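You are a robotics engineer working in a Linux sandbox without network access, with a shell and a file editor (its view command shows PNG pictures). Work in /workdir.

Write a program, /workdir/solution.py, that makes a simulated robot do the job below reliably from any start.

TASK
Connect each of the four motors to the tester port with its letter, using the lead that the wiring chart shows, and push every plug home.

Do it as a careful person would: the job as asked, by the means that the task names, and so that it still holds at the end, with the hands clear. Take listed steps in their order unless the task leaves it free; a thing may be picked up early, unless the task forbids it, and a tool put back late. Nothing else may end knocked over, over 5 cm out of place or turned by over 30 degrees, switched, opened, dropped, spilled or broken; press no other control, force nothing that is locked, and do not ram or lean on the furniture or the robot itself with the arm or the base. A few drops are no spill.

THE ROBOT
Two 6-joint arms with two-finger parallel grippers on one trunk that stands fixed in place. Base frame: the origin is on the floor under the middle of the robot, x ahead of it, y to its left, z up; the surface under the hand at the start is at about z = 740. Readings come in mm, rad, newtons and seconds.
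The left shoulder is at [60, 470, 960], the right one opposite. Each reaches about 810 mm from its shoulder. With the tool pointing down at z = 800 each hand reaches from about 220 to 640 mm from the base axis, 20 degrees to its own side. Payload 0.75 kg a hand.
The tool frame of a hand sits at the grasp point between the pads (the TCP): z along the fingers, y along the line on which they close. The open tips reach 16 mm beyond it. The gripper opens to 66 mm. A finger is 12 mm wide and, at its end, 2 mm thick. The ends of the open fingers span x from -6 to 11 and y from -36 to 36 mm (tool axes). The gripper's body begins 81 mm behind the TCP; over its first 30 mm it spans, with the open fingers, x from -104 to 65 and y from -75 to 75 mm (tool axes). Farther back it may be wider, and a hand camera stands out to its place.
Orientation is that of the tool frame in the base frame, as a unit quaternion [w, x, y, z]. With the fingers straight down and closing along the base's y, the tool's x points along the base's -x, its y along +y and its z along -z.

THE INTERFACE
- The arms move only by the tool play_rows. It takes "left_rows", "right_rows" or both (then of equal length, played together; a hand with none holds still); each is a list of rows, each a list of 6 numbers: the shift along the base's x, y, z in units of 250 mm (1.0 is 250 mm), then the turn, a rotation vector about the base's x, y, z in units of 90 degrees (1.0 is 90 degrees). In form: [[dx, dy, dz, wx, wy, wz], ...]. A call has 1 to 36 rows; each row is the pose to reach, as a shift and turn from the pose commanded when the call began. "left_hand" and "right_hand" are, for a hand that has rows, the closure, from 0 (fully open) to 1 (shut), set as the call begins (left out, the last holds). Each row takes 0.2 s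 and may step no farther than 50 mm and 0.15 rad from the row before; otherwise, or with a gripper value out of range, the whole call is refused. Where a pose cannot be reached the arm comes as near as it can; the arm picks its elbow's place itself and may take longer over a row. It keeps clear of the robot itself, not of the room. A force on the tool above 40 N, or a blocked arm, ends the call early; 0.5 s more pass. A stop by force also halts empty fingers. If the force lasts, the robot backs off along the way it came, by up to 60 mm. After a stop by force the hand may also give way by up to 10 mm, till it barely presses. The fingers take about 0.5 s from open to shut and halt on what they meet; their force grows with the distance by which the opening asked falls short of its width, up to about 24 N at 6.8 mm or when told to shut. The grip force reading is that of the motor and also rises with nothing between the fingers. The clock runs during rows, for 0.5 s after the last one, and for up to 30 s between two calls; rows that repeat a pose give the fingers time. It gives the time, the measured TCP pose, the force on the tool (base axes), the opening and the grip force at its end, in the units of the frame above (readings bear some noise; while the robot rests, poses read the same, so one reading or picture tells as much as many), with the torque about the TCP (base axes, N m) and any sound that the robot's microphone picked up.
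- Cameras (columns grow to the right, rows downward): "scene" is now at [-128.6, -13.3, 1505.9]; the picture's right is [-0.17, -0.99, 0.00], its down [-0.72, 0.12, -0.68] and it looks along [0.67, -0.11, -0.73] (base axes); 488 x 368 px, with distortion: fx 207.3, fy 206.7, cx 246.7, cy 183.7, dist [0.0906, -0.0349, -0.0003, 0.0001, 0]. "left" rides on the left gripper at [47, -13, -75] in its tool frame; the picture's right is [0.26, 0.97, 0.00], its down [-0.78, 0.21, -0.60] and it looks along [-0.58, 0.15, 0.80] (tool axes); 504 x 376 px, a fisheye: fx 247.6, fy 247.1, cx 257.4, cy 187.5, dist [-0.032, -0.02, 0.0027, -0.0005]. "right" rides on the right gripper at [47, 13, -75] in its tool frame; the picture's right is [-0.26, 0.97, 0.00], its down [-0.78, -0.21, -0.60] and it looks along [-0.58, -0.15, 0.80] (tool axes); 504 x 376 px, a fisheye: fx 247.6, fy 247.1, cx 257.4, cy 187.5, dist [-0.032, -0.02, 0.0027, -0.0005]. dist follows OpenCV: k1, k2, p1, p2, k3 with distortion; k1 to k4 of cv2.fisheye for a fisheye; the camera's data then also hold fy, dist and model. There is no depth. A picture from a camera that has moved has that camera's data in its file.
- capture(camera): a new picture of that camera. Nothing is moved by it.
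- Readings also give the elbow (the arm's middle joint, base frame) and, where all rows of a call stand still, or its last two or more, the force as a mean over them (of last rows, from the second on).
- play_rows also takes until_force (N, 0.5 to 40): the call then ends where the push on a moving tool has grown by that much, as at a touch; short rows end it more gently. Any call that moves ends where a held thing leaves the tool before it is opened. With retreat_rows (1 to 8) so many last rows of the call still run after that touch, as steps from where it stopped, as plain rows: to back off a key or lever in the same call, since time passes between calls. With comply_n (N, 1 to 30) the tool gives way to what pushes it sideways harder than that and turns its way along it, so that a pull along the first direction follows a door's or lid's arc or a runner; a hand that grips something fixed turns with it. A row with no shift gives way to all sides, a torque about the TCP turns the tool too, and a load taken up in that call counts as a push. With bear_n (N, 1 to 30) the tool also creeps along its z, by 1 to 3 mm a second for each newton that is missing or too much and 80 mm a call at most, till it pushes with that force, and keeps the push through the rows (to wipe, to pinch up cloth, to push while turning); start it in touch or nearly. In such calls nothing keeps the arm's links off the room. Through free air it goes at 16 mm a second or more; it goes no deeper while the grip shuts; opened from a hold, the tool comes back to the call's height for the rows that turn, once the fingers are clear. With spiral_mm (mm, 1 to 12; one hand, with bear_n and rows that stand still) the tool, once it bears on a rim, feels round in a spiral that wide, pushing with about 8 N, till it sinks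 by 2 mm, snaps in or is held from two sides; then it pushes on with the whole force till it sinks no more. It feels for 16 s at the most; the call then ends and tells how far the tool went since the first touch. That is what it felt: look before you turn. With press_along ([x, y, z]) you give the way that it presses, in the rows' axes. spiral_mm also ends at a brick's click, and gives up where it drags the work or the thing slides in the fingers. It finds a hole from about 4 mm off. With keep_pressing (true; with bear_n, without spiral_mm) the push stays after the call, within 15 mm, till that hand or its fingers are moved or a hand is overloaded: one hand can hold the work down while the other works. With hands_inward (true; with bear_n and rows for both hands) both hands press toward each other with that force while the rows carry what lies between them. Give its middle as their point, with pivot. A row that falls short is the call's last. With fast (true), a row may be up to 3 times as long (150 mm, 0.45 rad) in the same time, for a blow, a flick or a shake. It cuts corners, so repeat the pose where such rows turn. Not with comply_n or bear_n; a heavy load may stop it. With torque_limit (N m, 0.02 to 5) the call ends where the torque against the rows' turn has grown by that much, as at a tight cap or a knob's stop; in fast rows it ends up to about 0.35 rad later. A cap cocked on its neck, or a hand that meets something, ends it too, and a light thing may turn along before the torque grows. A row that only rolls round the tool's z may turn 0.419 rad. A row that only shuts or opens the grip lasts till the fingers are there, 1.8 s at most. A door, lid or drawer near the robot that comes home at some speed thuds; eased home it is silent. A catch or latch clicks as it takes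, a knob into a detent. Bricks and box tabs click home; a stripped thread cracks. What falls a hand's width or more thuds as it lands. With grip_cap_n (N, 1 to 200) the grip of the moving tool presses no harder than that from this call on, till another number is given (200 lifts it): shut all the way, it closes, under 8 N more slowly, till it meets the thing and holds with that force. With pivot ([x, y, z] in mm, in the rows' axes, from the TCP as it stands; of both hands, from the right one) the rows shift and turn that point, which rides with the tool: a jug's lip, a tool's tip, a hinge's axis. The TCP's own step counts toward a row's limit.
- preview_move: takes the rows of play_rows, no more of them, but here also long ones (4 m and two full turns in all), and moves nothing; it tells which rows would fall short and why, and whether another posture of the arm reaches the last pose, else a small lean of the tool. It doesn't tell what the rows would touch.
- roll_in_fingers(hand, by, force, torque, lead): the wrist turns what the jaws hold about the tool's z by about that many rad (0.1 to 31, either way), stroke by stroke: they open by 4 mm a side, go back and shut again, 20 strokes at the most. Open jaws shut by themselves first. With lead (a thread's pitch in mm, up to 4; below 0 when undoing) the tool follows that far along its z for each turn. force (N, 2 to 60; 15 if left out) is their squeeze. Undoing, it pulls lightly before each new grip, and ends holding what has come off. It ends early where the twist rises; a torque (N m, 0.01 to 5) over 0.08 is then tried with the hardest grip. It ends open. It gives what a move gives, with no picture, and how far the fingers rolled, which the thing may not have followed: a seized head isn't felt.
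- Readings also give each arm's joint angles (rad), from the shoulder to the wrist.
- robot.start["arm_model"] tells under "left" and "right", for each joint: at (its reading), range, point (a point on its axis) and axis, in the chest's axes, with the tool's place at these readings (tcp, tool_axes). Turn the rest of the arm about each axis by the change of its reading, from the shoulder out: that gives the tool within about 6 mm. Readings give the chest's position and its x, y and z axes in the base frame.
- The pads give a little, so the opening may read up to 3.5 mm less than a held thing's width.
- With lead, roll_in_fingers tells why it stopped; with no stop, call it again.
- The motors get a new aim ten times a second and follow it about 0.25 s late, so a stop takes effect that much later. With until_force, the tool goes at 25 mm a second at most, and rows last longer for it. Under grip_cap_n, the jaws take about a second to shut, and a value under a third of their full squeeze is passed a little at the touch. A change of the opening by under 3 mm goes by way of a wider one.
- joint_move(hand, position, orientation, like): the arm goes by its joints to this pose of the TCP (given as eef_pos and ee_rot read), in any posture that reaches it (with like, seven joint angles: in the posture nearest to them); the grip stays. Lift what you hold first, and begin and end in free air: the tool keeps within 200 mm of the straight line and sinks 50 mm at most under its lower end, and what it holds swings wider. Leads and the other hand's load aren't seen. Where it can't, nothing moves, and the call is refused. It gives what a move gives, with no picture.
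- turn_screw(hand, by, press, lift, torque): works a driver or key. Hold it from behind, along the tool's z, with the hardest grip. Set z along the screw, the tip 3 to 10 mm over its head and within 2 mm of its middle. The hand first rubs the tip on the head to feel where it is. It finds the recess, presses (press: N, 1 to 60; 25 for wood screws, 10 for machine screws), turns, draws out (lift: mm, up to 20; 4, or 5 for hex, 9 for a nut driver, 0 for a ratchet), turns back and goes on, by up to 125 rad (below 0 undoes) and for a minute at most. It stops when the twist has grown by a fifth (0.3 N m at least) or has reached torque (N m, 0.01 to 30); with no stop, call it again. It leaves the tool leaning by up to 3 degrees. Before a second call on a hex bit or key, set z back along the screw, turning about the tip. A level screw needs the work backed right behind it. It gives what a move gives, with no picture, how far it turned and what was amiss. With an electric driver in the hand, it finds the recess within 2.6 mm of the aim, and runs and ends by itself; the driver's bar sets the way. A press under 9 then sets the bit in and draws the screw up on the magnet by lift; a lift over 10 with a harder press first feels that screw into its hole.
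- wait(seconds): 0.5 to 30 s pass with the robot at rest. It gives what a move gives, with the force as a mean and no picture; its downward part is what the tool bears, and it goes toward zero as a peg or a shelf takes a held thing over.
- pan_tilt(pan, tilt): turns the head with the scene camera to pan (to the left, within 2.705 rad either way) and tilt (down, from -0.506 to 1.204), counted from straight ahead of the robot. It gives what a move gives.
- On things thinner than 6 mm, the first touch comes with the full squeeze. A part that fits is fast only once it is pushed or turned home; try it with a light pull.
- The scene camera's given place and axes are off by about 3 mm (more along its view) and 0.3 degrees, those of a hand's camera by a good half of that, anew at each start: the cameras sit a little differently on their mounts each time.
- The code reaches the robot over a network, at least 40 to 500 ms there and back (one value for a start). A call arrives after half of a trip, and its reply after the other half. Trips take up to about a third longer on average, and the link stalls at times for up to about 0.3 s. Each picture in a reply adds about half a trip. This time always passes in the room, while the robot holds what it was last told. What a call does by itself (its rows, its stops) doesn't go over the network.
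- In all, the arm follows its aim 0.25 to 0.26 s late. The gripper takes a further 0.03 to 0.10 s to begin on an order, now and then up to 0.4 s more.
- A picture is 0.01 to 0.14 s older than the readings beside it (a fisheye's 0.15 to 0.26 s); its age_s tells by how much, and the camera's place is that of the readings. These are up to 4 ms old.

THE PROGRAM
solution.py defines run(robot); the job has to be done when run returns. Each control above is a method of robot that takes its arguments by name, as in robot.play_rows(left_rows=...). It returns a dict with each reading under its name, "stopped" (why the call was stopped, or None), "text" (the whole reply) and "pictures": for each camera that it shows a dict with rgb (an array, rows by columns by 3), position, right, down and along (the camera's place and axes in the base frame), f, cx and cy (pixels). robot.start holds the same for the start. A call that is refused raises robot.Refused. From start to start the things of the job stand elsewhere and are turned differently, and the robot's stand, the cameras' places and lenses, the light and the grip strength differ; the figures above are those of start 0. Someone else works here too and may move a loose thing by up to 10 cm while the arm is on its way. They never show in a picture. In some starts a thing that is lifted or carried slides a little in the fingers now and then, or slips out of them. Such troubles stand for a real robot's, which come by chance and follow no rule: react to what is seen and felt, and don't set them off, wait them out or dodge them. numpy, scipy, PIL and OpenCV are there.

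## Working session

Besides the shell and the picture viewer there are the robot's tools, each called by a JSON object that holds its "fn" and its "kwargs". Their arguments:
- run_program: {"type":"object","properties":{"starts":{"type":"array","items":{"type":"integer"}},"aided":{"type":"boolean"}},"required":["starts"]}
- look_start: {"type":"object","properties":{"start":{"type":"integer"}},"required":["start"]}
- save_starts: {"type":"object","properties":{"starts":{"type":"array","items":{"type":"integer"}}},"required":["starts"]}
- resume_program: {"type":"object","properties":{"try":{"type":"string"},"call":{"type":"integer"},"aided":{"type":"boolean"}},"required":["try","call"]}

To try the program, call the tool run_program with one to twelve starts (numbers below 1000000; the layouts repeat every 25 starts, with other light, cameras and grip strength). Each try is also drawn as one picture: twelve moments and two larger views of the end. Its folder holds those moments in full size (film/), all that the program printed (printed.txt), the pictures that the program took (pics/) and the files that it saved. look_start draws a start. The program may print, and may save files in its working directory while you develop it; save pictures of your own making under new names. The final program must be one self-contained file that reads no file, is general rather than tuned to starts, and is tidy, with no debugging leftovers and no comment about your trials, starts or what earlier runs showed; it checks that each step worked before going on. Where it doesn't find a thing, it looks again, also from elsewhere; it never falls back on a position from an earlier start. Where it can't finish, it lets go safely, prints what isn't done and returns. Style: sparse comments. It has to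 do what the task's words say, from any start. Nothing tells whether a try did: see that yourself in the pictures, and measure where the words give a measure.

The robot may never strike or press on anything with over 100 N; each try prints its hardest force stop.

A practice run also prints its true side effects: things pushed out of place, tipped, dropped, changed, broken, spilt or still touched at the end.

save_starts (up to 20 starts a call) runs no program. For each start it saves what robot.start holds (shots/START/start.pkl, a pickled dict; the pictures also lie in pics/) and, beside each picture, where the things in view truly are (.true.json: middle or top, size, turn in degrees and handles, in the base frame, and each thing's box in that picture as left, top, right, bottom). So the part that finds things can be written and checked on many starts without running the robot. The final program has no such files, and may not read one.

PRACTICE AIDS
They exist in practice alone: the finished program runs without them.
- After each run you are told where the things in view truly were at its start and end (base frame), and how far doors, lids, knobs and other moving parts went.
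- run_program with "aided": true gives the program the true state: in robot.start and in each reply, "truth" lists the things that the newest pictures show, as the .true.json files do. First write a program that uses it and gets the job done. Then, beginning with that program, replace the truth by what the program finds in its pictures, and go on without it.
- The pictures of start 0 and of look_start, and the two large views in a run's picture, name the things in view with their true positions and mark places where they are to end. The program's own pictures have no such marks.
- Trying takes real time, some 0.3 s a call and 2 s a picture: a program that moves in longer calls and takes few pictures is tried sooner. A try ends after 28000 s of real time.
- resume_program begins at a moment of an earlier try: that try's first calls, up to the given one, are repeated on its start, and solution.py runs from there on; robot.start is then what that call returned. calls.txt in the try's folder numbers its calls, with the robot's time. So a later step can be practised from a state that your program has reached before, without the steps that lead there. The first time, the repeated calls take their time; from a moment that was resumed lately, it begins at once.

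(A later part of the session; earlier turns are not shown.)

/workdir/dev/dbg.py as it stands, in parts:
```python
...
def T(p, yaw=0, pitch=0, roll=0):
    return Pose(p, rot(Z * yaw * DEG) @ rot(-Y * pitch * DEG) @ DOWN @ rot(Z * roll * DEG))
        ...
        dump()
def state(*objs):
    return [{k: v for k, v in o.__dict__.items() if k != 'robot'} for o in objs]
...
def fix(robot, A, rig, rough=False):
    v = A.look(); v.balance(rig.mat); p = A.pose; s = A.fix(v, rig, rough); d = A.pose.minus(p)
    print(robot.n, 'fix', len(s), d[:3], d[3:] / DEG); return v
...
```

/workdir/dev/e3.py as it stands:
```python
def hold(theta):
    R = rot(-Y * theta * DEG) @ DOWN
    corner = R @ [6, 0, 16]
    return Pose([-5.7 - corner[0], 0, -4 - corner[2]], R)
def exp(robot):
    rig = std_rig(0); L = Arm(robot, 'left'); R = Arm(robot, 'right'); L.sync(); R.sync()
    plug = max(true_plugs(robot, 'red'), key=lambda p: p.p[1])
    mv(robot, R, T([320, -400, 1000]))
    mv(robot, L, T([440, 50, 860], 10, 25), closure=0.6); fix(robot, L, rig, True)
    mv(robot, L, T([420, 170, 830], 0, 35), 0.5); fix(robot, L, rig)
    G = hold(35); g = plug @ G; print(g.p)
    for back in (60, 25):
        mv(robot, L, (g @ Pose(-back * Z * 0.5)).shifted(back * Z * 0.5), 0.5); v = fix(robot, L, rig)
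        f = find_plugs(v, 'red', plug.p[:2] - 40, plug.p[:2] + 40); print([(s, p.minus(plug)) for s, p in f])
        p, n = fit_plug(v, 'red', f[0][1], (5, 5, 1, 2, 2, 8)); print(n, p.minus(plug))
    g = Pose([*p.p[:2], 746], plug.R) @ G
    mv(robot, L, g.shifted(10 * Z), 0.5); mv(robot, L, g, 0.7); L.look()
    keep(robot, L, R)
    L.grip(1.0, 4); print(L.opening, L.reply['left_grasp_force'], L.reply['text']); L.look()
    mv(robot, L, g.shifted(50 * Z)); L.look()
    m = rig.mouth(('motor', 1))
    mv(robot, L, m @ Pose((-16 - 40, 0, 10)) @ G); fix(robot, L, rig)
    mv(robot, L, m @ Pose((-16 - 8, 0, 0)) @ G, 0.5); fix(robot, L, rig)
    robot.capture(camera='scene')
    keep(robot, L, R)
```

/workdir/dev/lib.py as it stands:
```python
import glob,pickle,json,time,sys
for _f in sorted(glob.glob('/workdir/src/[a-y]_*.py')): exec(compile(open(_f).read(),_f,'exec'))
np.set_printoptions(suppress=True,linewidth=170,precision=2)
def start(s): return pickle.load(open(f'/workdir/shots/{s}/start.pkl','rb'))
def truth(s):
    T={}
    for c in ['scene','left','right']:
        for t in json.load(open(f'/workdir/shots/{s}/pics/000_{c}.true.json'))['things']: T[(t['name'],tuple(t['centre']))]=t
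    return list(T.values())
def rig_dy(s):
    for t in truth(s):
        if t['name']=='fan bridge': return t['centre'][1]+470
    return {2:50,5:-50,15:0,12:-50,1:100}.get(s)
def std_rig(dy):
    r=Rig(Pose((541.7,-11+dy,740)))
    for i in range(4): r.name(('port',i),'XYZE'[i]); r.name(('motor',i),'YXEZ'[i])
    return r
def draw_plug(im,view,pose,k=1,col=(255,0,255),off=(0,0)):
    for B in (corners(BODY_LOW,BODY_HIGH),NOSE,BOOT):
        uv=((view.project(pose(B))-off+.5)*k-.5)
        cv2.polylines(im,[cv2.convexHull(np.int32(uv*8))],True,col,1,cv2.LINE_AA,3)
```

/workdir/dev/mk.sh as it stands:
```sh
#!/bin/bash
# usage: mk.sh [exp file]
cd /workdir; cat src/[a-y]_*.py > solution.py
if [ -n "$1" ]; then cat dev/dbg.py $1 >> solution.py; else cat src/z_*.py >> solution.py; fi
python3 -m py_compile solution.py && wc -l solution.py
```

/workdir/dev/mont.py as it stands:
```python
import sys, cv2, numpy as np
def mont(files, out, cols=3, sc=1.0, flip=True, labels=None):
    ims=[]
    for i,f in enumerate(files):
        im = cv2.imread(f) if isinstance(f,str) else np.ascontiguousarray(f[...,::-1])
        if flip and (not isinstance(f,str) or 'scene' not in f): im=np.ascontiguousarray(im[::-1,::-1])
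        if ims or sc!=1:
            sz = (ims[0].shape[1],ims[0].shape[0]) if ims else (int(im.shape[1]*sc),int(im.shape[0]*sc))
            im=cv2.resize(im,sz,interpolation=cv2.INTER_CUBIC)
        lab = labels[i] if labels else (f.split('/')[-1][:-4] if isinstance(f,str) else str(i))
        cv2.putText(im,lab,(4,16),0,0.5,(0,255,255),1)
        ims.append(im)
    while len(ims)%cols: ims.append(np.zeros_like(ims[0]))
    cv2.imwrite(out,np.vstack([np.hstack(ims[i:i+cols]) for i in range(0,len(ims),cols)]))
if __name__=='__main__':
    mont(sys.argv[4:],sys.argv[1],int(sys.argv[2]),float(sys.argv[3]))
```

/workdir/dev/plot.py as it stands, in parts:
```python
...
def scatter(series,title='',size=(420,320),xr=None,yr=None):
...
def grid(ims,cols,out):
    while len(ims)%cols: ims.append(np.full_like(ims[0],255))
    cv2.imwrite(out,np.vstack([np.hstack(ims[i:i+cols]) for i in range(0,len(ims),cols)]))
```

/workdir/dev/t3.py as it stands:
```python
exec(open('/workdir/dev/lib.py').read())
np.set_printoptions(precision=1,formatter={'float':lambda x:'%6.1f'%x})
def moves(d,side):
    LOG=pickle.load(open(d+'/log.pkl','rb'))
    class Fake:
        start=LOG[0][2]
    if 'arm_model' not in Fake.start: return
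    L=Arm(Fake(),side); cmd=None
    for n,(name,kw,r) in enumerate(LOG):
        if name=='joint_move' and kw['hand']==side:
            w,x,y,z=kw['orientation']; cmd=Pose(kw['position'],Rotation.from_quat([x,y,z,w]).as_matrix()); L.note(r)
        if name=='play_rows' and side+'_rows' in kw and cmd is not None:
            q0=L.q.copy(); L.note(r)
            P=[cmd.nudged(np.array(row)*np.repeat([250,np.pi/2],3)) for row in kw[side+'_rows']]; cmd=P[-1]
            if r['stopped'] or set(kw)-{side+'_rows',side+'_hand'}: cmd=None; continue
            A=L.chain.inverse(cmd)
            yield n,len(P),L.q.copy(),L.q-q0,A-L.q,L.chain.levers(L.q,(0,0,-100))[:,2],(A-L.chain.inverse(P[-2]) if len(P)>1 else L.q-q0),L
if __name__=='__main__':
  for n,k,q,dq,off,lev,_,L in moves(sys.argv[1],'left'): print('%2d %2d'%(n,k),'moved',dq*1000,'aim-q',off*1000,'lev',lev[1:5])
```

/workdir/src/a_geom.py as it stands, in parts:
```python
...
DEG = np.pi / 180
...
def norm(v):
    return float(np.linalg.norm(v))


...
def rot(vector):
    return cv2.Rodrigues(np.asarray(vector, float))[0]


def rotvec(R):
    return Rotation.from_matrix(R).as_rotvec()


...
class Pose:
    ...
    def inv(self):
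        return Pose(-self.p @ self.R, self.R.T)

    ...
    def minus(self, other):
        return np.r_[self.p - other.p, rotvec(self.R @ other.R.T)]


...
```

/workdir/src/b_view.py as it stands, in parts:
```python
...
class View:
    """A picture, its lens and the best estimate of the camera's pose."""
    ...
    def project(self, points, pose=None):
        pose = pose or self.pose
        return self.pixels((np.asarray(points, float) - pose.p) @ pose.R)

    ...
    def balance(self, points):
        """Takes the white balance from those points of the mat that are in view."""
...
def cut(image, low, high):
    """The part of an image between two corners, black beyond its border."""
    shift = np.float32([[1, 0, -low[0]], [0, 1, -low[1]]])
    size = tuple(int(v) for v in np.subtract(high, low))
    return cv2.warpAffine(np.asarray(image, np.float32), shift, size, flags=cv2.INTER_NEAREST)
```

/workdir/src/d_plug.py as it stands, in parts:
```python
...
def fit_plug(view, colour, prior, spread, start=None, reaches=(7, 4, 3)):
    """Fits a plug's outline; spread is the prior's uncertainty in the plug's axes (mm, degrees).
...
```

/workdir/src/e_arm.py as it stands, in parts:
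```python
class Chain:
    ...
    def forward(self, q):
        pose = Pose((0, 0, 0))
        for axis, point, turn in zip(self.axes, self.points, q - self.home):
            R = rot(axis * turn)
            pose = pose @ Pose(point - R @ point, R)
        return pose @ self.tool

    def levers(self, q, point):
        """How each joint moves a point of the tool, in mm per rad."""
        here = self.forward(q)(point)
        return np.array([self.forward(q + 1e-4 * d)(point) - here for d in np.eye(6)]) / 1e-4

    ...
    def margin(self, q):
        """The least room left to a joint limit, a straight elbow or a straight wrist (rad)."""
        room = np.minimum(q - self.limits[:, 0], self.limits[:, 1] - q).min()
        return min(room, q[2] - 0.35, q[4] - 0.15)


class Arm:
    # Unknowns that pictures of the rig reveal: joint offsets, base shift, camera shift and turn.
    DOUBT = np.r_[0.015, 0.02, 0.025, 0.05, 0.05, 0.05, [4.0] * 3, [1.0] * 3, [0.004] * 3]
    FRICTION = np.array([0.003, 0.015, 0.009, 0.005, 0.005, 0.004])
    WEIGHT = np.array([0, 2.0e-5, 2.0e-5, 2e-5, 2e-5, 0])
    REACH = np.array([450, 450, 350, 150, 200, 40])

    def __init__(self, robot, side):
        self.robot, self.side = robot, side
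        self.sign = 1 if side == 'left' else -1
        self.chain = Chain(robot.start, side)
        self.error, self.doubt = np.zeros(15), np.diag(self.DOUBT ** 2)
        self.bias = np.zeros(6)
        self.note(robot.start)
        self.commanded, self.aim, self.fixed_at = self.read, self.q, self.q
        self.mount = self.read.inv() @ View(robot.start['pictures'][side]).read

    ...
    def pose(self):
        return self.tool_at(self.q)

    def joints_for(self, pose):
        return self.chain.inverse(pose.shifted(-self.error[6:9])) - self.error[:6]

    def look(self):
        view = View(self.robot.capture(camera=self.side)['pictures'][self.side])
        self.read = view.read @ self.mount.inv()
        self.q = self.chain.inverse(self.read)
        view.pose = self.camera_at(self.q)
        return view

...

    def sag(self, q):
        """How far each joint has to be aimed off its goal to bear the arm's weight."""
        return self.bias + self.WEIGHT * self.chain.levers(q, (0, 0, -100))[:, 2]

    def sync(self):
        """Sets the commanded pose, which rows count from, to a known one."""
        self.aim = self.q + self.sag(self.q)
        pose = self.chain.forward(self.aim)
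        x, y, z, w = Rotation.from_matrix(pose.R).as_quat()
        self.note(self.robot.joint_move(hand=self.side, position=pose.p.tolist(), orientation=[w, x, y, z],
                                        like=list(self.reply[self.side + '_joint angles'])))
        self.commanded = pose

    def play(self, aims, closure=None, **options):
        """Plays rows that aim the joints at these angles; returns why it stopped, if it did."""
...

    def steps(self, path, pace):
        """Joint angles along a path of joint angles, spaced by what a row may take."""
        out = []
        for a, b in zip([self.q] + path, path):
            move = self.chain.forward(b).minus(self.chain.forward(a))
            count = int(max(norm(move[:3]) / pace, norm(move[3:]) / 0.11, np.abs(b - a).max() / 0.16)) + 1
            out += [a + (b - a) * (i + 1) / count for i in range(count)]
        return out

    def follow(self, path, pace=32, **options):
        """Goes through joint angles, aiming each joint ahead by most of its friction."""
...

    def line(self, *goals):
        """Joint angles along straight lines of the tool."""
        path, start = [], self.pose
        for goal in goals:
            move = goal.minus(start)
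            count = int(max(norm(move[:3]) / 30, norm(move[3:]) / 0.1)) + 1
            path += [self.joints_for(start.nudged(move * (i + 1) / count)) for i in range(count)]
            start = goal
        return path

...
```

View /workdir/v/m.png

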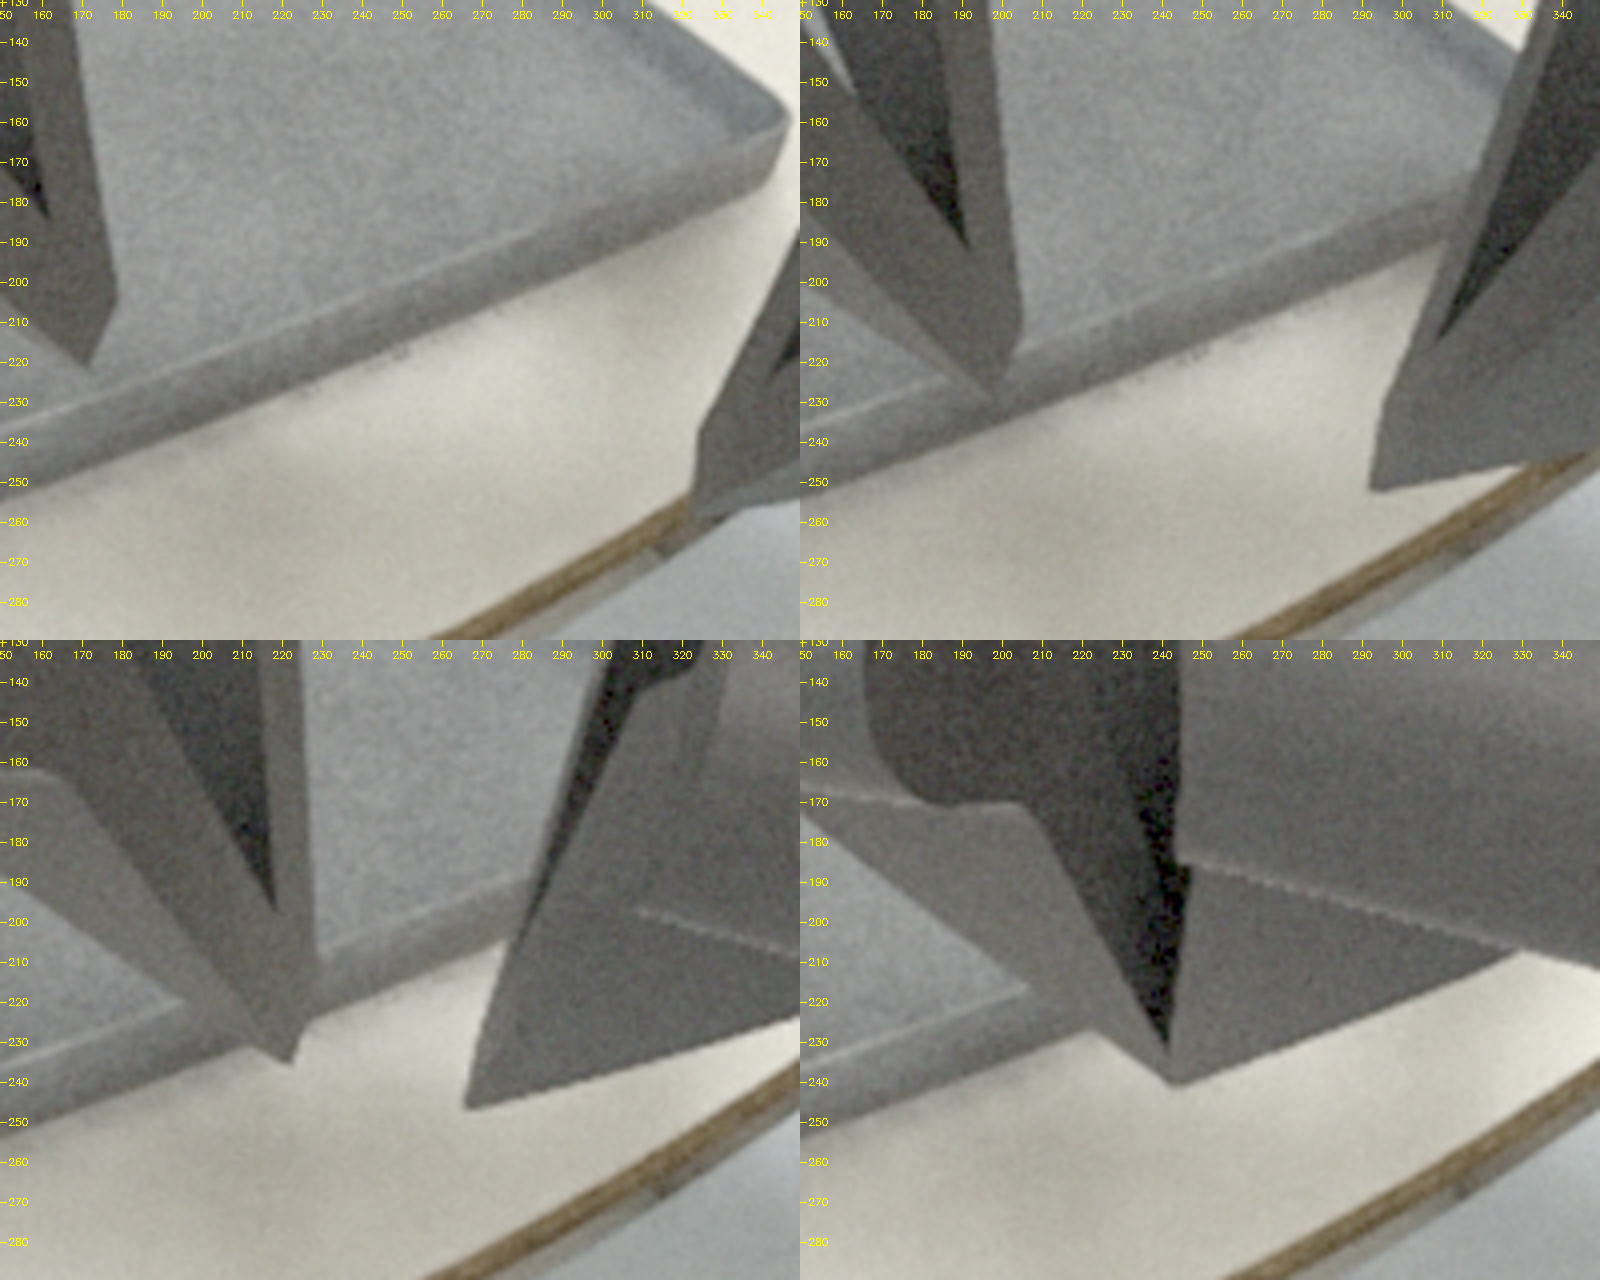

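```bash
cd /workdir && cat > dev/t5.py <<'E'
exec(open('/workdir/dev/lib.py').read())
LOG=pickle.load(open('runs/006_start0/log.pkl','rb'))
class F: start=LOG[0][2]
L=Arm(F(),'left'); v=View(LOG[21][2]['pictures']['left']); print(L.mount.p,L.mount.R)
low={-33:(171.3,221.3),33:(322,260),-20:(197.3,229.5),20:(291.3,252.3),-8.95:(221.8,235.7),8.95:(265.3,246.5),0:(244,241.3)}
far={-33:(178.5,205),33:(324,238),-20:(205,213),20:(295,232),-8.95:(228.7,218),8.95:(270,227)}
for D in (low,far):
    ys=np.array(list(D)); uv=np.array([503,375])-np.array(list(D.values()))
    f=lambda x:(v.project(np.c_[np.full(len(ys),x[0]),x[1]-ys-np.sign(ys)*x[3],np.full(len(ys),x[2])],L.mount)-uv).ravel()
    r=least_squares(f,[0,0,16,0]); print(r.x,r.fun)
E
python3 dev/t5.py
```

```text
[ 47.56 -12.82 -76.01] [[ 0.26 -0.78 -0.58]
 [ 0.97  0.21  0.15]
 [ 0.   -0.6   0.8 ]]
[ 7.48 -1.33 17.44  0.32] [ 0.55 -0.9   0.02  1.81 -0.17 -0.22 -0.45  0.03 -0.17 -0.47 -0.13 -0.1   0.55 -0.19]
[-1.7  -1.32 17.24  0.12] [-0.33 -0.3  -0.08 -0.42  0.06  1.07 -0.   -0.53 -0.02  0.29  0.29 -0.1 ]
```

```bash
cd /workdir
python3 - <<'E'
s=open('dev/dbg.py').read()
s=s.replace("def state(*objs):","""import sys, types
_m = sys.modules['solmod'] = types.ModuleType('solmod')
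for _k, _c in list(globals().items()):
    if isinstance(_c, type) and _c.__module__ == __name__: _c.__module__ = 'solmod'; setattr(_m, _k, _c)
def state(*objs):""")
open('dev/dbg.py','w').write(s)
E
cat > dev/e4.py <<'E'
def exp(robot):
    rng = np.random.default_rng(int(robot.start['left_eef_pos'][1] * 10))
    L = Arm(robot, 'left'); R = Arm(robot, 'right'); L.sync(); R.sync()
    for A, B in ((L, R), (R, L)):
        B.follow([B.joints_for(T([320, 450 * B.sign, 1000]))])
        k = 0
        while k < 25:
            g = T([rng.uniform(260, 480), A.sign * rng.uniform(-50, 330), rng.uniform(850, 900)], A.sign * rng.uniform(-40, 110), rng.uniform(0, 55), 180 * (k > 15))
            q = A.joints_for(g)
            if A.chain.margin(q) < 0.15: continue
            k += 1
            try:
                q1 = q + rng.choice([-1, 1], 6) * 0.05
                A.follow([q1, q], pace=25); print(k, A.reply['stopped'], 'out of reach' in A.reply['text'], A.pose.minus(g)[:3]) if 0 else 0
                if A.reply['stopped'] or 'reach' in A.reply['text']: print(A.reply['text'][:400]); A.sync()
                A.follow([q1], pace=8)
            except robot.Refused as e: print(e)
E
dev/mk.sh dev/e4.py
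```

```text
772 solution.py
```

{"fn": "run_program", "kwargs": {"starts": [0,3]}}

```text
start 0: the program ran to its end; ended at 251 s after 103 calls; force stops 0; side effects: none; picture: runs/009_start0/film.png
truly, at the start (base frame, mm): blue motor lead middle [275.0, 10.0, 743.0]; blue motor plug middle [258.0, 201.0, 746.0], turned 5.0 degrees; blue motor plug middle [292.0, -182.0, 746.0], turned -175.0 degrees; red motor lead middle [359.0, 33.0, 743.0]; red motor plug middle [376.0, 224.0, 746.0], turned -5.0 degrees; red motor plug middle [342.0, -158.0, 746.0], turned 175.0 degrees; yellow motor lead middle [394.0, -132.0, 743.0]; yellow motor plug middle [368.0, 58.0, 746.0], turned 8.0 degrees; yellow motor plug middle [420.0, -322.0, 746.0], turned -172.0 degrees; green motor lead middle [447.0, -46.0, 744.0]; green motor plug middle [499.0, 138.0, 746.0], turned -14.0 degrees; green motor plug middle [382.0, -226.0, 746.0], turned 156.0 degrees; control board middle [455.0, -435.0, 750.0], turned -93.0 degrees; fan bridge middle [305.0, -470.0, 750.0], turned -87.0 degrees; wiring chart middle [720.0, -5.0, 873.0], turned -96.0 degrees; towel tray middle [440.0, 455.0, 752.0], turned -90.0 degrees
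truly, at the end (base frame, mm): blue motor lead middle [275.0, 10.0, 743.0]; blue motor plug middle [258.0, 201.0, 746.0], turned 5.0 degrees; blue motor plug middle [292.0, -182.0, 746.0], turned -175.0 degrees; red motor lead middle [359.0, 33.0, 743.0]; red motor plug middle [376.0, 224.0, 746.0], turned -5.0 degrees; red motor plug middle [342.0, -158.0, 746.0], turned 175.0 degrees; yellow motor lead middle [394.0, -132.0, 743.0]; yellow motor plug middle [368.0, 58.0, 746.0], turned 8.0 degrees; yellow motor plug middle [420.0, -322.0, 746.0], turned -172.0 degrees; green motor lead middle [447.0, -46.0, 744.0]; green motor plug middle [499.0, 138.0, 746.0], turned -14.0 degrees; green motor plug middle [382.0, -226.0, 746.0], turned 156.0 degrees; fan bridge middle [305.0, -470.0, 750.0], turned -87.0 degrees; towel tray middle [440.0, 455.0, 752.0], turned -90.0 degrees; control board middle [455.0, -435.0, 750.0], turned -93.0 degrees
row 17 steps farther than a row can; nothing moved

start 3: the program ran to its end; ended at 278 s after 104 calls; force stops 0; side effects: none; picture: runs/009_start3/film.png
truly, at the start (base frame, mm): blue motor lead middle [279.0, -135.0, 743.0]; blue motor plug middle [297.0, 56.0, 746.0], turned -2.0 degrees; blue motor plug middle [246.0, -324.0, 746.0], turned 169.0 degrees; red motor lead middle [462.0, -47.0, 743.0]; red motor plug middle [448.0, 145.0, 746.0], turned 4.0 degrees; red motor plug middle [464.0, -238.0, 746.0], turned 178.0 degrees; yellow motor lead middle [347.0, -7.0, 743.0]; yellow motor plug middle [303.0, 180.0, 746.0], turned 13.0 degrees; yellow motor plug middle [390.0, -194.0, 746.0], turned -167.0 degrees; green motor lead middle [460.0, 28.0, 744.0]; green motor plug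 middle [488.0, 217.0, 746.0], turned -4.0 degrees; green motor plug middle [429.0, -161.0, 746.0], turned 174.0 degrees; control board middle [455.0, -435.0, 750.0], turned -93.0 degrees; fan bridge middle [305.0, -470.0, 750.0], turned -87.0 degrees
truly, at the end (base frame, mm): blue motor lead middle [279.0, -135.0, 743.0]; blue motor plug middle [297.0, 56.0, 746.0], turned -2.0 degrees; blue motor plug middle [246.0, -324.0, 746.0], turned 169.0 degrees; red motor lead middle [462.0, -47.0, 743.0]; red motor plug middle [448.0, 145.0, 746.0], turned 4.0 degrees; red motor plug middle [464.0, -238.0, 746.0], turned 178.0 degrees; yellow motor lead middle [347.0, -7.0, 743.0]; yellow motor plug middle [303.0, 180.0, 746.0], turned 13.0 degrees; yellow motor plug middle [390.0, -194.0, 746.0], turned -167.0 degrees; green motor lead middle [460.0, 28.0, 744.0]; green motor plug middle [488.0, 217.0, 746.0], turned -4.0 degrees; green motor plug middle [429.0, -161.0, 746.0], turned 174.0 degrees; towel tray middle [440.0, 455.0, 752.0], turned -90.0 degrees; control board middle [455.0, -435.0, 750.0], turned -93.0 degrees; fan bridge middle [305.0, -470.0, 750.0], turned -87.0 degrees; wiring chart middle [744.0, -74.0, 873.0], turned -80.0 degrees
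time_s: 275.5
left_eef_pos: [318.2, 448.8, 1000.1]
left_ee_rot: [0.004, -0.002, 1.0, -0.001]
left_contact_force: [0.6, -0.1, 0.0]
left_moment: [-0.01, 0.02, 0.0]
left_opening: 66.0
left_grasp_force: 0.0
left_joint angles: [0.08, -0.312, 0.0, 2.098, 0.0, 1.347, 0.084]
left_elbow: [24.8, 473.2, 1264.0]
right_eef_pos: [308.4, -69.0, 822.4]
right_ee_rot: [0.155, 0.92, -0.196, 0.302]
right_contact_forc
row 1 steps farther than a row can; nothing moved
```

```bash
cd /workdir && cat > dev/t6.py <<'E'
import sys; sys.path.insert(0,'/workdir/dev')
from t3 import *
from plot import *
np.set_printoptions(precision=2,formatter=None)
for n,(name,kw,r) in enumerate(pickle.load(open('runs/009_start3/log.pkl','rb'))):
    if 'reach' in r['text']: print(n,[l for l in r['text'].split('\n') if 'reach' in l], r['right_joint angles'], r['left_joint angles'])
rows=[]
for di,d in enumerate(('runs/009_start0','runs/009_start3')):
  for si,side in enumerate(('left','right')):
    for n,k,q,dq,off,lev,last,L in moves(d,side):
        if np.abs(np.abs(dq)-0.05).max()>0.03: continue
        C=L.chain; lv=[C.levers(q,p)[:,2] for p in ((0,0,-200),(0,0,-100),(100,0,-200),(0,100,-200))]
        rows.append((di*2+si,off*1000,np.sign(dq),lv[0],lv[1]-lv[0],lv[2]-lv[0],lv[3]-lv[0],np.sin(q[1])*300*np.ones(6)))
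g=np.array([r[0] for r in rows]); A=np.array([r[1:] for r in rows]); print(A.shape)
ims=[]
for j in range(6):
    y=A[:,0,j]; cols={0:[1],1:[1,2,3,4,6],2:[1,2,3,4],3:[1,3,4],4:[1,3,4],5:[1,4,5]}[j]
    M=A[:,cols,j]; c=np.linalg.lstsq(M,y,rcond=None)[0]; res=y-M@c
    print(j,c*[1,*[1000]*(len(c)-1)],'std',res.std(),[round(float((y-M[:,1:]@c[1:])[g==k]@M[g==k,0]/(g==k).sum()),1) for k in range(4)],[round(float(res[g==k].mean()),1) for k in range(4)])
    pred=M[:,1:]@c[1:] if j else np.arange(len(y))*1.
    ims.append(scatter([(pred[g==k],y[g==k]) for k in range(4)],'j%d'%j))
grid(ims,3,'v/m.png')
E
python3 dev/t6.py
```

```text
101 ["right hand out of reach, approached as far as the arm can: row 10 (row 10: the arm would meet the robot's body; short by 5.0 mm and 0.105 rad)"] [1.271, 0.763, 0.0, 1.37, -0.651, 1.361, -1.196] [0.08, -0.312, 0.0, 2.098, 0.0, 1.347, 0.084]
103 ["right hand out of reach, approached as far as the arm can: row 1 (row 1: the arm would meet the robot's body; short by 5.0 mm and 0.052 rad)"] [1.272, 0.764, 0.0, 1.37, -0.66, 1.365, -1.182] [0.08, -0.312, 0.0, 2.098, 0.0, 1.347, 0.084]
(96, 7, 6)
0 [2.34] std 1.5305546482559371 [2.4, 2.1, 2.7, 2.2] [0.4, -0.0, 0.3, 0.2]
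1 [ 14.21  35.43  40.96  -7.88 -20.16] std 3.058924312983753 [13.3, 14.0, 15.0, 14.5] [0.4, -1.0, -0.2, 0.6]
2 [ 8.24 26.31  0.19 -7.3 ] std 4.329875592967948 [8.6, 7.7, 7.1, 9.6] [-0.8, 0.2, 0.6, -0.0]
3 [ 3.2  73.9  -0.97] std 3.251464621327345 [3.7, 2.4, 3.8, 2.9] [0.4, 1.2, -0.0, -0.0]
4 [ 4.55 50.17 -2.84] std 3.5532969496406825 [4.2, 6.1, 4.0, 3.9] [1.7, 0.2, -1.0, -0.1]
5 [  2.01 -42.97  -9.92] std 3.6976202083661875 [1.3, 2.3, 2.7, 1.8] [0.8, -0.5, 0.5, -0.2]
```

View /workdir/v/m.png

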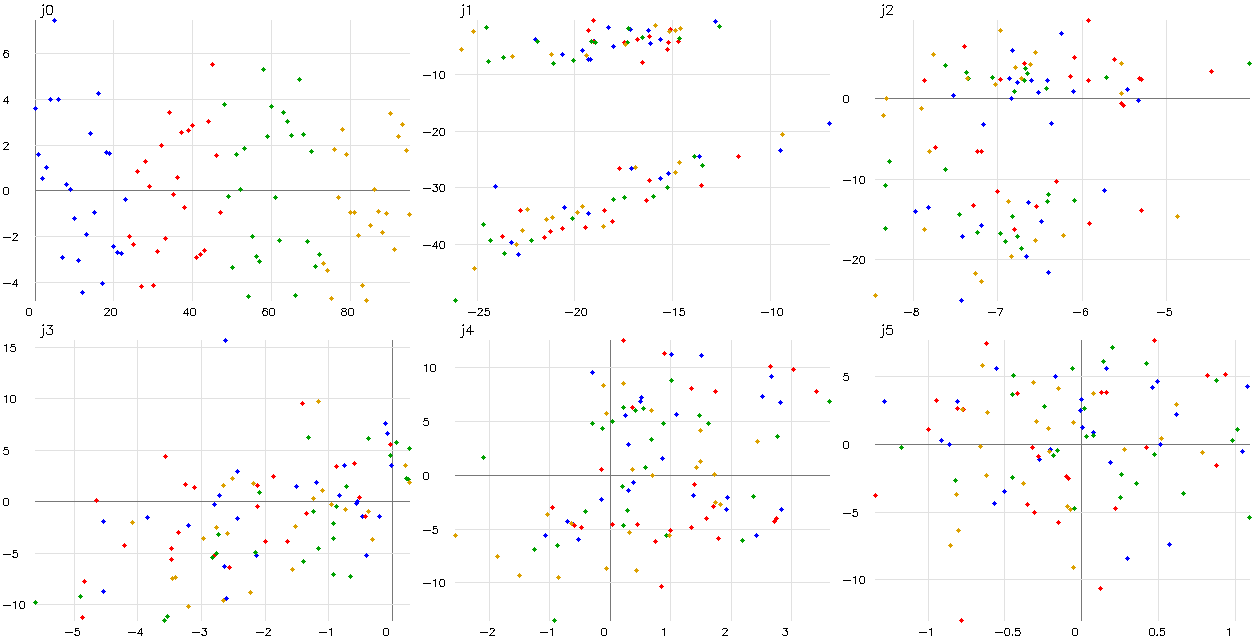

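```bash
cd /workdir
python3 - <<'E'
s=open('src/e_arm.py').read()
s=s.replace("""    FRICTION = np.array([0.003, 0.015, 0.009, 0.005, 0.005, 0.004])
    WEIGHT = np.array([0, 2.0e-5, 2.0e-5, 2e-5, 2e-5, 0])
""","""    FRICTION = np.array([0.0024, 0.003, 0.005, 0.0025, 0.004, 0.002])
    WEIGHT = np.array([0, 4.1e-5, 2.7e-5, 7e-5, 5e-5, 0])
""").replace("        self.bias = np.zeros(6)\n","")
a=s.index("    def sag(self"); b=s.index("    def sync(self")
s=s[:a]+'''    def lead(self, q, way=0):
        """How far each joint has to be aimed off its goal, against weight and friction."""
        sag = self.WEIGHT * self.chain.levers(q, (0, 0, -100))[:, 2]
        return sag + way * (self.FRICTION + 0.6 * np.abs(sag))

'''+s[b:]
s=s.replace("self.aim = self.q + self.sag(self.q)","self.aim = self.q + self.lead(self.q)")
a=s.index("    def steps(self"); b=s.index("    def line(self")
s=s[:a]+'''    def spaced(self, a, b, pace):
        """Joint angles from a to b, close enough together for rows."""
        move = self.chain.forward(b).minus(self.chain.forward(a))
        count = int(max(norm(move[:3]) / pace, norm(move[3:]) / 0.11, np.abs(b - a).max() / 0.16)) + 1
        if count == 1:
            return [b]
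        stops = np.linspace(a, b, count + 1)
        return [q for c, d in zip(stops, stops[1:]) for q in self.spaced(c, d, 1.15 * pace if pace < 38 else pace)]

    def follow(self, path, pace=30, **options):
        """Goes through joint angles; returns why it stopped, if it did."""
        aims, way, last = [self.aim], np.zeros(6), self.q
        for q in [q for a, b in zip([self.q] + path, path) for q in self.spaced(a, b, pace)]:
            moving = np.abs(q - last) > 0.0007
            way, last = np.where(moving, np.sign(q - last), way), np.where(moving, q, last)
            aims += self.spaced(aims[-1], q + self.lead(q, 0.9 * way), 48)
        for i in range(1, len(aims), 36):
            if stopped := self.play(aims[i:i + 36], **options):
                return stopped
        return None

    def settle(self, goal, within=0.5, tries=6):
        """Nudges the joints through their friction until the tool is at the goal."""
        target, extra = self.joints_for(goal), np.zeros((2, 6))
        for _ in range(tries):
            miss = goal.minus(self.pose)
            if norm(miss[:3]) < within and norm(miss[3:]) < within * DEG * 1.5:
                return True
            way = np.sign(target - self.q) * (np.abs(target - self.q) * self.REACH > 0.4 * within)
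            ways = np.array([way < 0, way > 0])
            aim = target + self.lead(target, 0.9 * way) + (extra * ways).sum(0)
            self.play([np.where(way == 0, 0.8 * self.aim + 0.2 * (self.q + self.lead(self.q)), aim)])
            extra += 0.9 * (target - self.q) * ways
        return False

'''+s[b:]
open('src/e_arm.py','w').write(s)
s=open('dev/e3.py').read()
s=s.replace("corner = R @ [6, 0, 16]","corner = R @ [7, 0, 16]").replace("Pose([-5.7 - corner[0], 0, -4 - corner[2]], R)","Pose([-3.5 - corner[0], 0, -4 - corner[2]], R)")
s=s.replace("g = Pose([*p.p[:2], 746], plug.R) @ G","g = Pose([*f[0][1].p[:2], 747], plug.R) @ G")
open('dev/e3.py','w').write(s)
E
dev/mk.sh dev/e3.py
```

```text
780 solution.py
```

{"fn": "run_program", "kwargs": {"starts": [0], "aided": true}}

```text
start 0: the program ran to its end; ended at 41 s after 43 calls; force stops 0; side effects: wr red plug motor is still touched; picture: runs/010_start0/film.png
truly, at the start (base frame, mm): blue motor lead middle [275.0, 10.0, 743.0]; blue motor plug middle [258.0, 201.0, 746.0], turned 5.0 degrees; blue motor plug middle [292.0, -182.0, 746.0], turned -175.0 degrees; red motor lead middle [359.0, 33.0, 743.0]; red motor plug middle [376.0, 224.0, 746.0], turned -5.0 degrees; red motor plug middle [342.0, -158.0, 746.0], turned 175.0 degrees; yellow motor lead middle [394.0, -132.0, 743.0]; yellow motor plug middle [368.0, 58.0, 746.0], turned 8.0 degrees; yellow motor plug middle [420.0, -322.0, 746.0], turned -172.0 degrees; green motor lead middle [447.0, -46.0, 744.0]; green motor plug middle [499.0, 138.0, 746.0], turned -14.0 degrees; green motor plug middle [382.0, -226.0, 746.0], turned 156.0 degrees; control board middle [455.0, -435.0, 750.0], turned -93.0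 degrees; fan bridge middle [305.0, -470.0, 750.0], turned -87.0 degrees; wiring chart middle [720.0, -5.0, 873.0], turned -96.0 degrees; towel tray middle [440.0, 455.0, 752.0], turned -90.0 degrees
truly, at the end (base frame, mm): blue motor lead middle [275.0, 10.0, 743.0]; blue motor plug middle [258.0, 201.0, 746.0], turned 5.0 degrees; blue motor plug middle [292.0, -182.0, 746.0], turned -175.0 degrees; red motor lead middle [367.0, 4.0, 753.0]; red motor plug middle [486.0, 117.0, 778.0], turned -88.0 degrees; red motor plug middle [344.0, -177.0, 746.0], turned -177.0 degrees; yellow motor lead middle [394.0, -132.0, 743.0]; yellow motor plug middle [368.0, 58.0, 746.0], turned 7.0 degrees; yellow motor plug middle [420.0, -322.0, 746.0], turned -172.0 degrees; green motor lead middle [447.0, -46.0, 744.0]; green motor plug middle [499.0, 138.0, 746.0], turned -14.0 degrees; green motor plug middle [382.0, -226.0, 746.0], turned 156.0 degrees; fan bridge middle [305.0, -470.0, 750.0], turned -87.0 degrees; wiring chart middle [720.0, -5.0, 873.0], turned -96.0 degrees; control board middle [455.0, -435.0, 750.0], turned -93.0 degrees; towel tray middle [440.0, 455.0, 752.0], turned -90.0 degrees
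3  3.01]
6 mv None [-0.3  -1.47 -0.15] [-0.09  0.33  0.17] [ 3.7 -4.5 -2.5]
12   settle 6 [-0.56  0.48 -1.17] [-0.4  -0.18  0.32] [ 3.4 -4.3 -4.1]
13 fix 7 [-1.61 -2.22 -0.53] [-0.24 -0.03 -0.53]
[375.39 217.08 759.12]
14 mv None [ 0.26 -0.04 -0.21] [ 0.1   0.13 -0.12] [-4.1  4.6  0.9]
14   settle 0 [ 0.26 -0.04 -0.21] [ 0.1   0.13 -0.12] [-4.1  4.6  0.9]
15 fix 0 [0. 0. 0.] [0. 0. 0.]
[(0.9706083536148071, array([-3.66,  2.83,  0.  ,  0.  ,  0.  ,  0.02])), (0.5578141808509827, array([ -0.34, -23.94,   0.  ,  -0.  ,  -0.  ,  -2.72]))]
77 [-3.92  3.69 -1.18  0.01  0.04  0.02]
16 mv None [-0.36  0.01  0.35] [ 0.12  0.13 -0.12] [ 1.8 -1.2  2.6]
22   settle 6 [ 0.33 -0.29  0.04] [ 0.01 -0.02  0.09] [-2.3  2.7  1.6]
23 fix 0 [0. 0. 0.] [0. 0. 0.]
[(0.9674133658409119, array([-1.96,  4.  ,  0.  ,  0.  ,  0.  ,  0.02])), (0.5944693088531494, array([  1.04, -21.9 ,   0.  ,  -0.  ,  -0.  ,  -2.72]))]
68 [-2.39  4.61 -0.62  0.02  0.05  0.02]
24 mv None [ 0.77 -0.65  0.73] [-0.19 -0.17  0.08] [ 1.2 -1.   1.5]
25   settle 1 [ 0.18  0.14 -0.07] [-0.08 -0.12  0.17] [ 1.8 -1.6  2. ]
26 mv None [-0.4   0.53  0.42] [0.17 0.1  0.23] [-3.4  3.7  2.7]
27   settle 1 [-0.19 -0.38 -0.38] [ 0.16  0.09 -0.28] [ 3.9 -4.4  6.6]
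kept 28
16.3 23.9 time_s: 29.1
left_eef_pos: [370.1, 220.9, 756.7]
left_ee_rot: [0.207, -0.624, 0.724, 0.207]
left_contact_force: [-0.9, -0.7, 7.3]
left_mean force: [-1.14, -1.67, 6.66]
left_moment: [0.04, 0.15, -0.02]
left_opening: 16.3
left_grasp_force: 23.9
left_joint angles: [0.874, 0.785, 0.0, 1.552, -0.419, 1.283, 2.515]
left_elbow: [223.1, 275.0, 1130.0]
right_eef_pos: [318.6, -401.1, 1000.8]
right_ee_rot: [-0.001, 0.001, 1.0, 0.0]
right_contact_force: [1.2, 1.0, 0.6]
right_mean force: [1.79, 0.41, -0.05]
right_moment: [-0.03, 0.07, 0.02]
right_opening: 65.9
right_grasp_force: 0.2
right_joint angles: [0.26, -0.278, 0.0, 2.065, 0.0, 1.356, 0.262]
right_elbow: [35.9, -476.2, 1265.0]
left joints allow a turn about the tool's z of: [5.585, -0.524]
chest position: [0.0, -0.1, 960.1]
chest axes: [[1.0, 0.0, 0.0001], [0.0, 1.0, 0.0001], [-0.0001, -0.0001, 1.0]]
head pan, tilt: [-0.168, 0.824]
31 mv None [ 1.15 -0.   -0.86] [-0.1  -0.21 -0.03] [ 1.7 -2.1 -3.5]
33 mv None [-0.2   0.67 -0.24] [-0.17 -0.06  0.34] [ 4.1 -6.1 -3.5]
34 fix 6 [ 1.08  1.34 -1.59] [0.18 0.02 0.1 ]
35 mv None [0.48 1.88 1.5 ] [ 0.12 -0.04  0.25] [-4.2  4.6  2.1]
41   settle 6 [-0.64  1.3  -2.4 ] [0.6  0.42 0.28] [-0.3 -0.1  1.2]
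42 fix 6 [-0.38 -1.57 -0.24] [-0.11 -0.04 -0.23]
kept 43
```

```bash
cd /workdir; python3 dev/mont.py v/m.png 3 1.0 $(ls runs/010_start0/pics/*left.png | tail -5) $(ls runs/010_start0/pics/*scene.png | tail -1); python3 dev/t3.py runs/010_start0 | tail -9
```

```text
31  2 moved [  -7.9 -108.1    3.2    6.7   85.9  -34.3] aim-q [  -0.9  -31.2  -12.7    4.0   11.7   -3.6] lev [-431.9 -197.7  -30.8   45.4]
33 16 moved [  32.2  -44.9  128.2 -464.2 -766.5 -936.2] aim-q [  -2.2  -32.4   -1.4   -1.7   -3.4  -12.5] lev [-481.8 -256.6  -31.8   -0.5]
35  2 moved [ -52.8   65.0 -102.6   41.6   -6.4  -97.8] aim-q [  -0.1   -2.3  -18.2    0.9   -8.3   -1.4] lev [-504.6 -266.5  -31.4   -5.9]
36  1 moved [  -0.4    1.0   -3.9    7.9   -4.4   -8.2] aim-q [   4.6   -3.4  -14.3   -7.8   -3.9    7.3] lev [-505.8 -267.4  -31.0   -6.9]
37  1 moved [   2.9    1.6    7.7  -15.0   -5.4   16.7] aim-q [   3.9   -1.8   -5.1    1.2    2.1   -6.3] lev [-504.3 -265.7  -31.0   -5.9]
38  1 moved [  -1.2    2.6   -3.2   12.6    3.6  -14.7] aim-q [  -1.4   -2.8  -17.7   -4.6    5.4    4.8] lev [-504.4 -265.2  -30.8   -6.2]
39  1 moved [   2.2   -1.9   -1.0   -5.0    3.4    0.3] aim-q [   2.5  -33.5  -19.7   -0.1    3.9    0.5] lev [-504.7 -265.9  -31.2   -6.0]
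40  1 moved [  -0.8    0.4   -4.1    2.0   -5.3    6.7] aim-q [  -2.1   -2.0  -17.7   -2.7   -0.0   -0.8] lev [-506.1 -267.3  -31.0   -6.8]
41  1 moved [  -0.1    6.9   -4.3    8.5   16.1  -11.3] aim-q [  -2.5   -8.3    1.6  -11.2   -8.1   10.9] lev [-505.2 -265.1  -31.4   -5.6]
```

View /workdir/v/m.png

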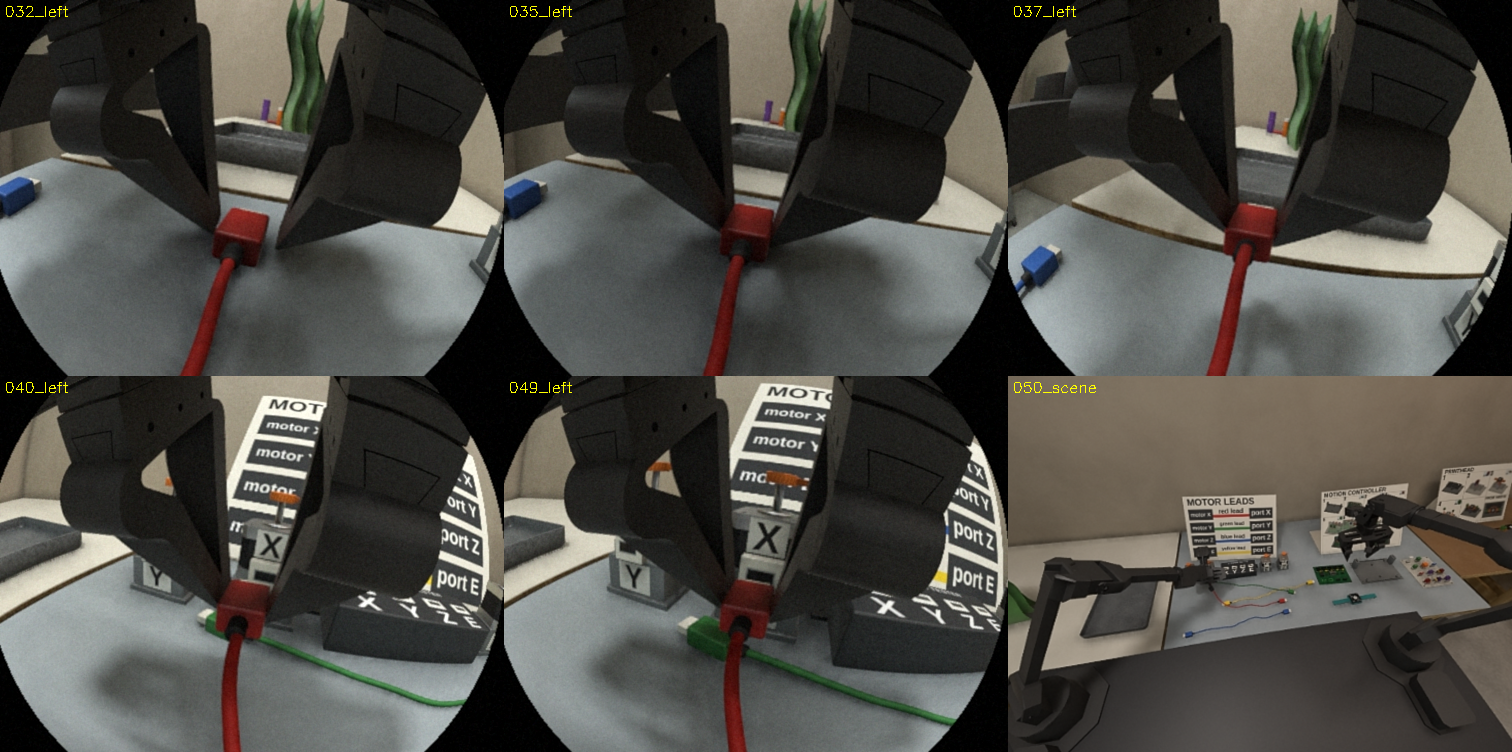

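```bash
cd /workdir && cat >> dev/lib.py <<'E'
DOWN = np.diag([-1.0, 1, -1])
def hold(theta):
    R = rot(-Y * theta * DEG) @ DOWN
    corner = R @ [7, 0, 16]
    return Pose([-3.5 - corner[0], 0, -4 - corner[2]], R)
def crop(v,c,half=50,k=6,gamma=0.6):
    off=np.int32(c)-half; im=cut(np.float32(255*(v.rgb/255)**gamma),off,off+2*half)
    return np.ascontiguousarray(np.uint8(np.clip(cv2.resize(im,None,fx=k,fy=k,interpolation=cv2.INTER_CUBIC),0,255))[...,::-1]),off
E
cat > dev/t7.py <<'E'
exec(open('/workdir/dev/lib.py').read())
LOG=pickle.load(open('runs/010_start0/log.pkl','rb'))
class Fake:
    start=LOG[0][2]
    def capture(s,camera): return s.cur
rb=Fake(); L=Arm(rb,'left'); rig=std_rig(0); first=True; ims=[]; G=hold(35).inv()
for n,(name,kw,r) in enumerate(LOG):
    if name=='capture' and kw['camera']=='left':
        rb.cur=r; v=L.look(); v.balance(rig.mat); s=L.fix(v,rig,first); first=False
        if n>=30:
            prior=L.pose@G
            p,k=fit_plug(v,'red',prior,(3,2,2,3,5,4))
            d=(prior.inv()@p); print(n,k,d.p,rotvec(d.R)/DEG,'world',p.p, [t['centre'] for t in r['truth'] if t['name']=='red motor plug'])
            im,off=crop(v,v.project(p.p),42,6); im0=im.copy(); draw_plug(im,v,p,6,off=off); ims.append(np.vstack([im0[::-1,::-1],im[::-1,::-1]]))
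cv2.imwrite('v/m.png',np.hstack(ims[1:]))
E
python3 dev/t7.py
```

```text
30 62 [-0.83 -1.18  1.04] [-1.74 -2.59  2.16] world [371.74 227.19 748.42] [[373.0, 225.0, 748.0], [342.0, -158.0, 746.0]]
32 63 [-0.02 -0.89  0.72] [-1.14 -2.57  2.74] world [375.5  228.56 797.6 ] [[378.0, 225.0, 797.0], [342.0, -151.0, 746.0]]
34 66 [-0.43 -1.08  0.79] [-0.81 -2.73  1.9 ] world [458.84 117.79 787.45] [[455.0, 117.0, 789.0], [344.0, -177.0, 746.0]]
42 65 [-0.15 -0.91  0.73] [-1.48 -3.17  1.87] world [489.3  116.11 776.81] [[486.0, 117.0, 778.0], [344.0, -177.0, 746.0]]
```

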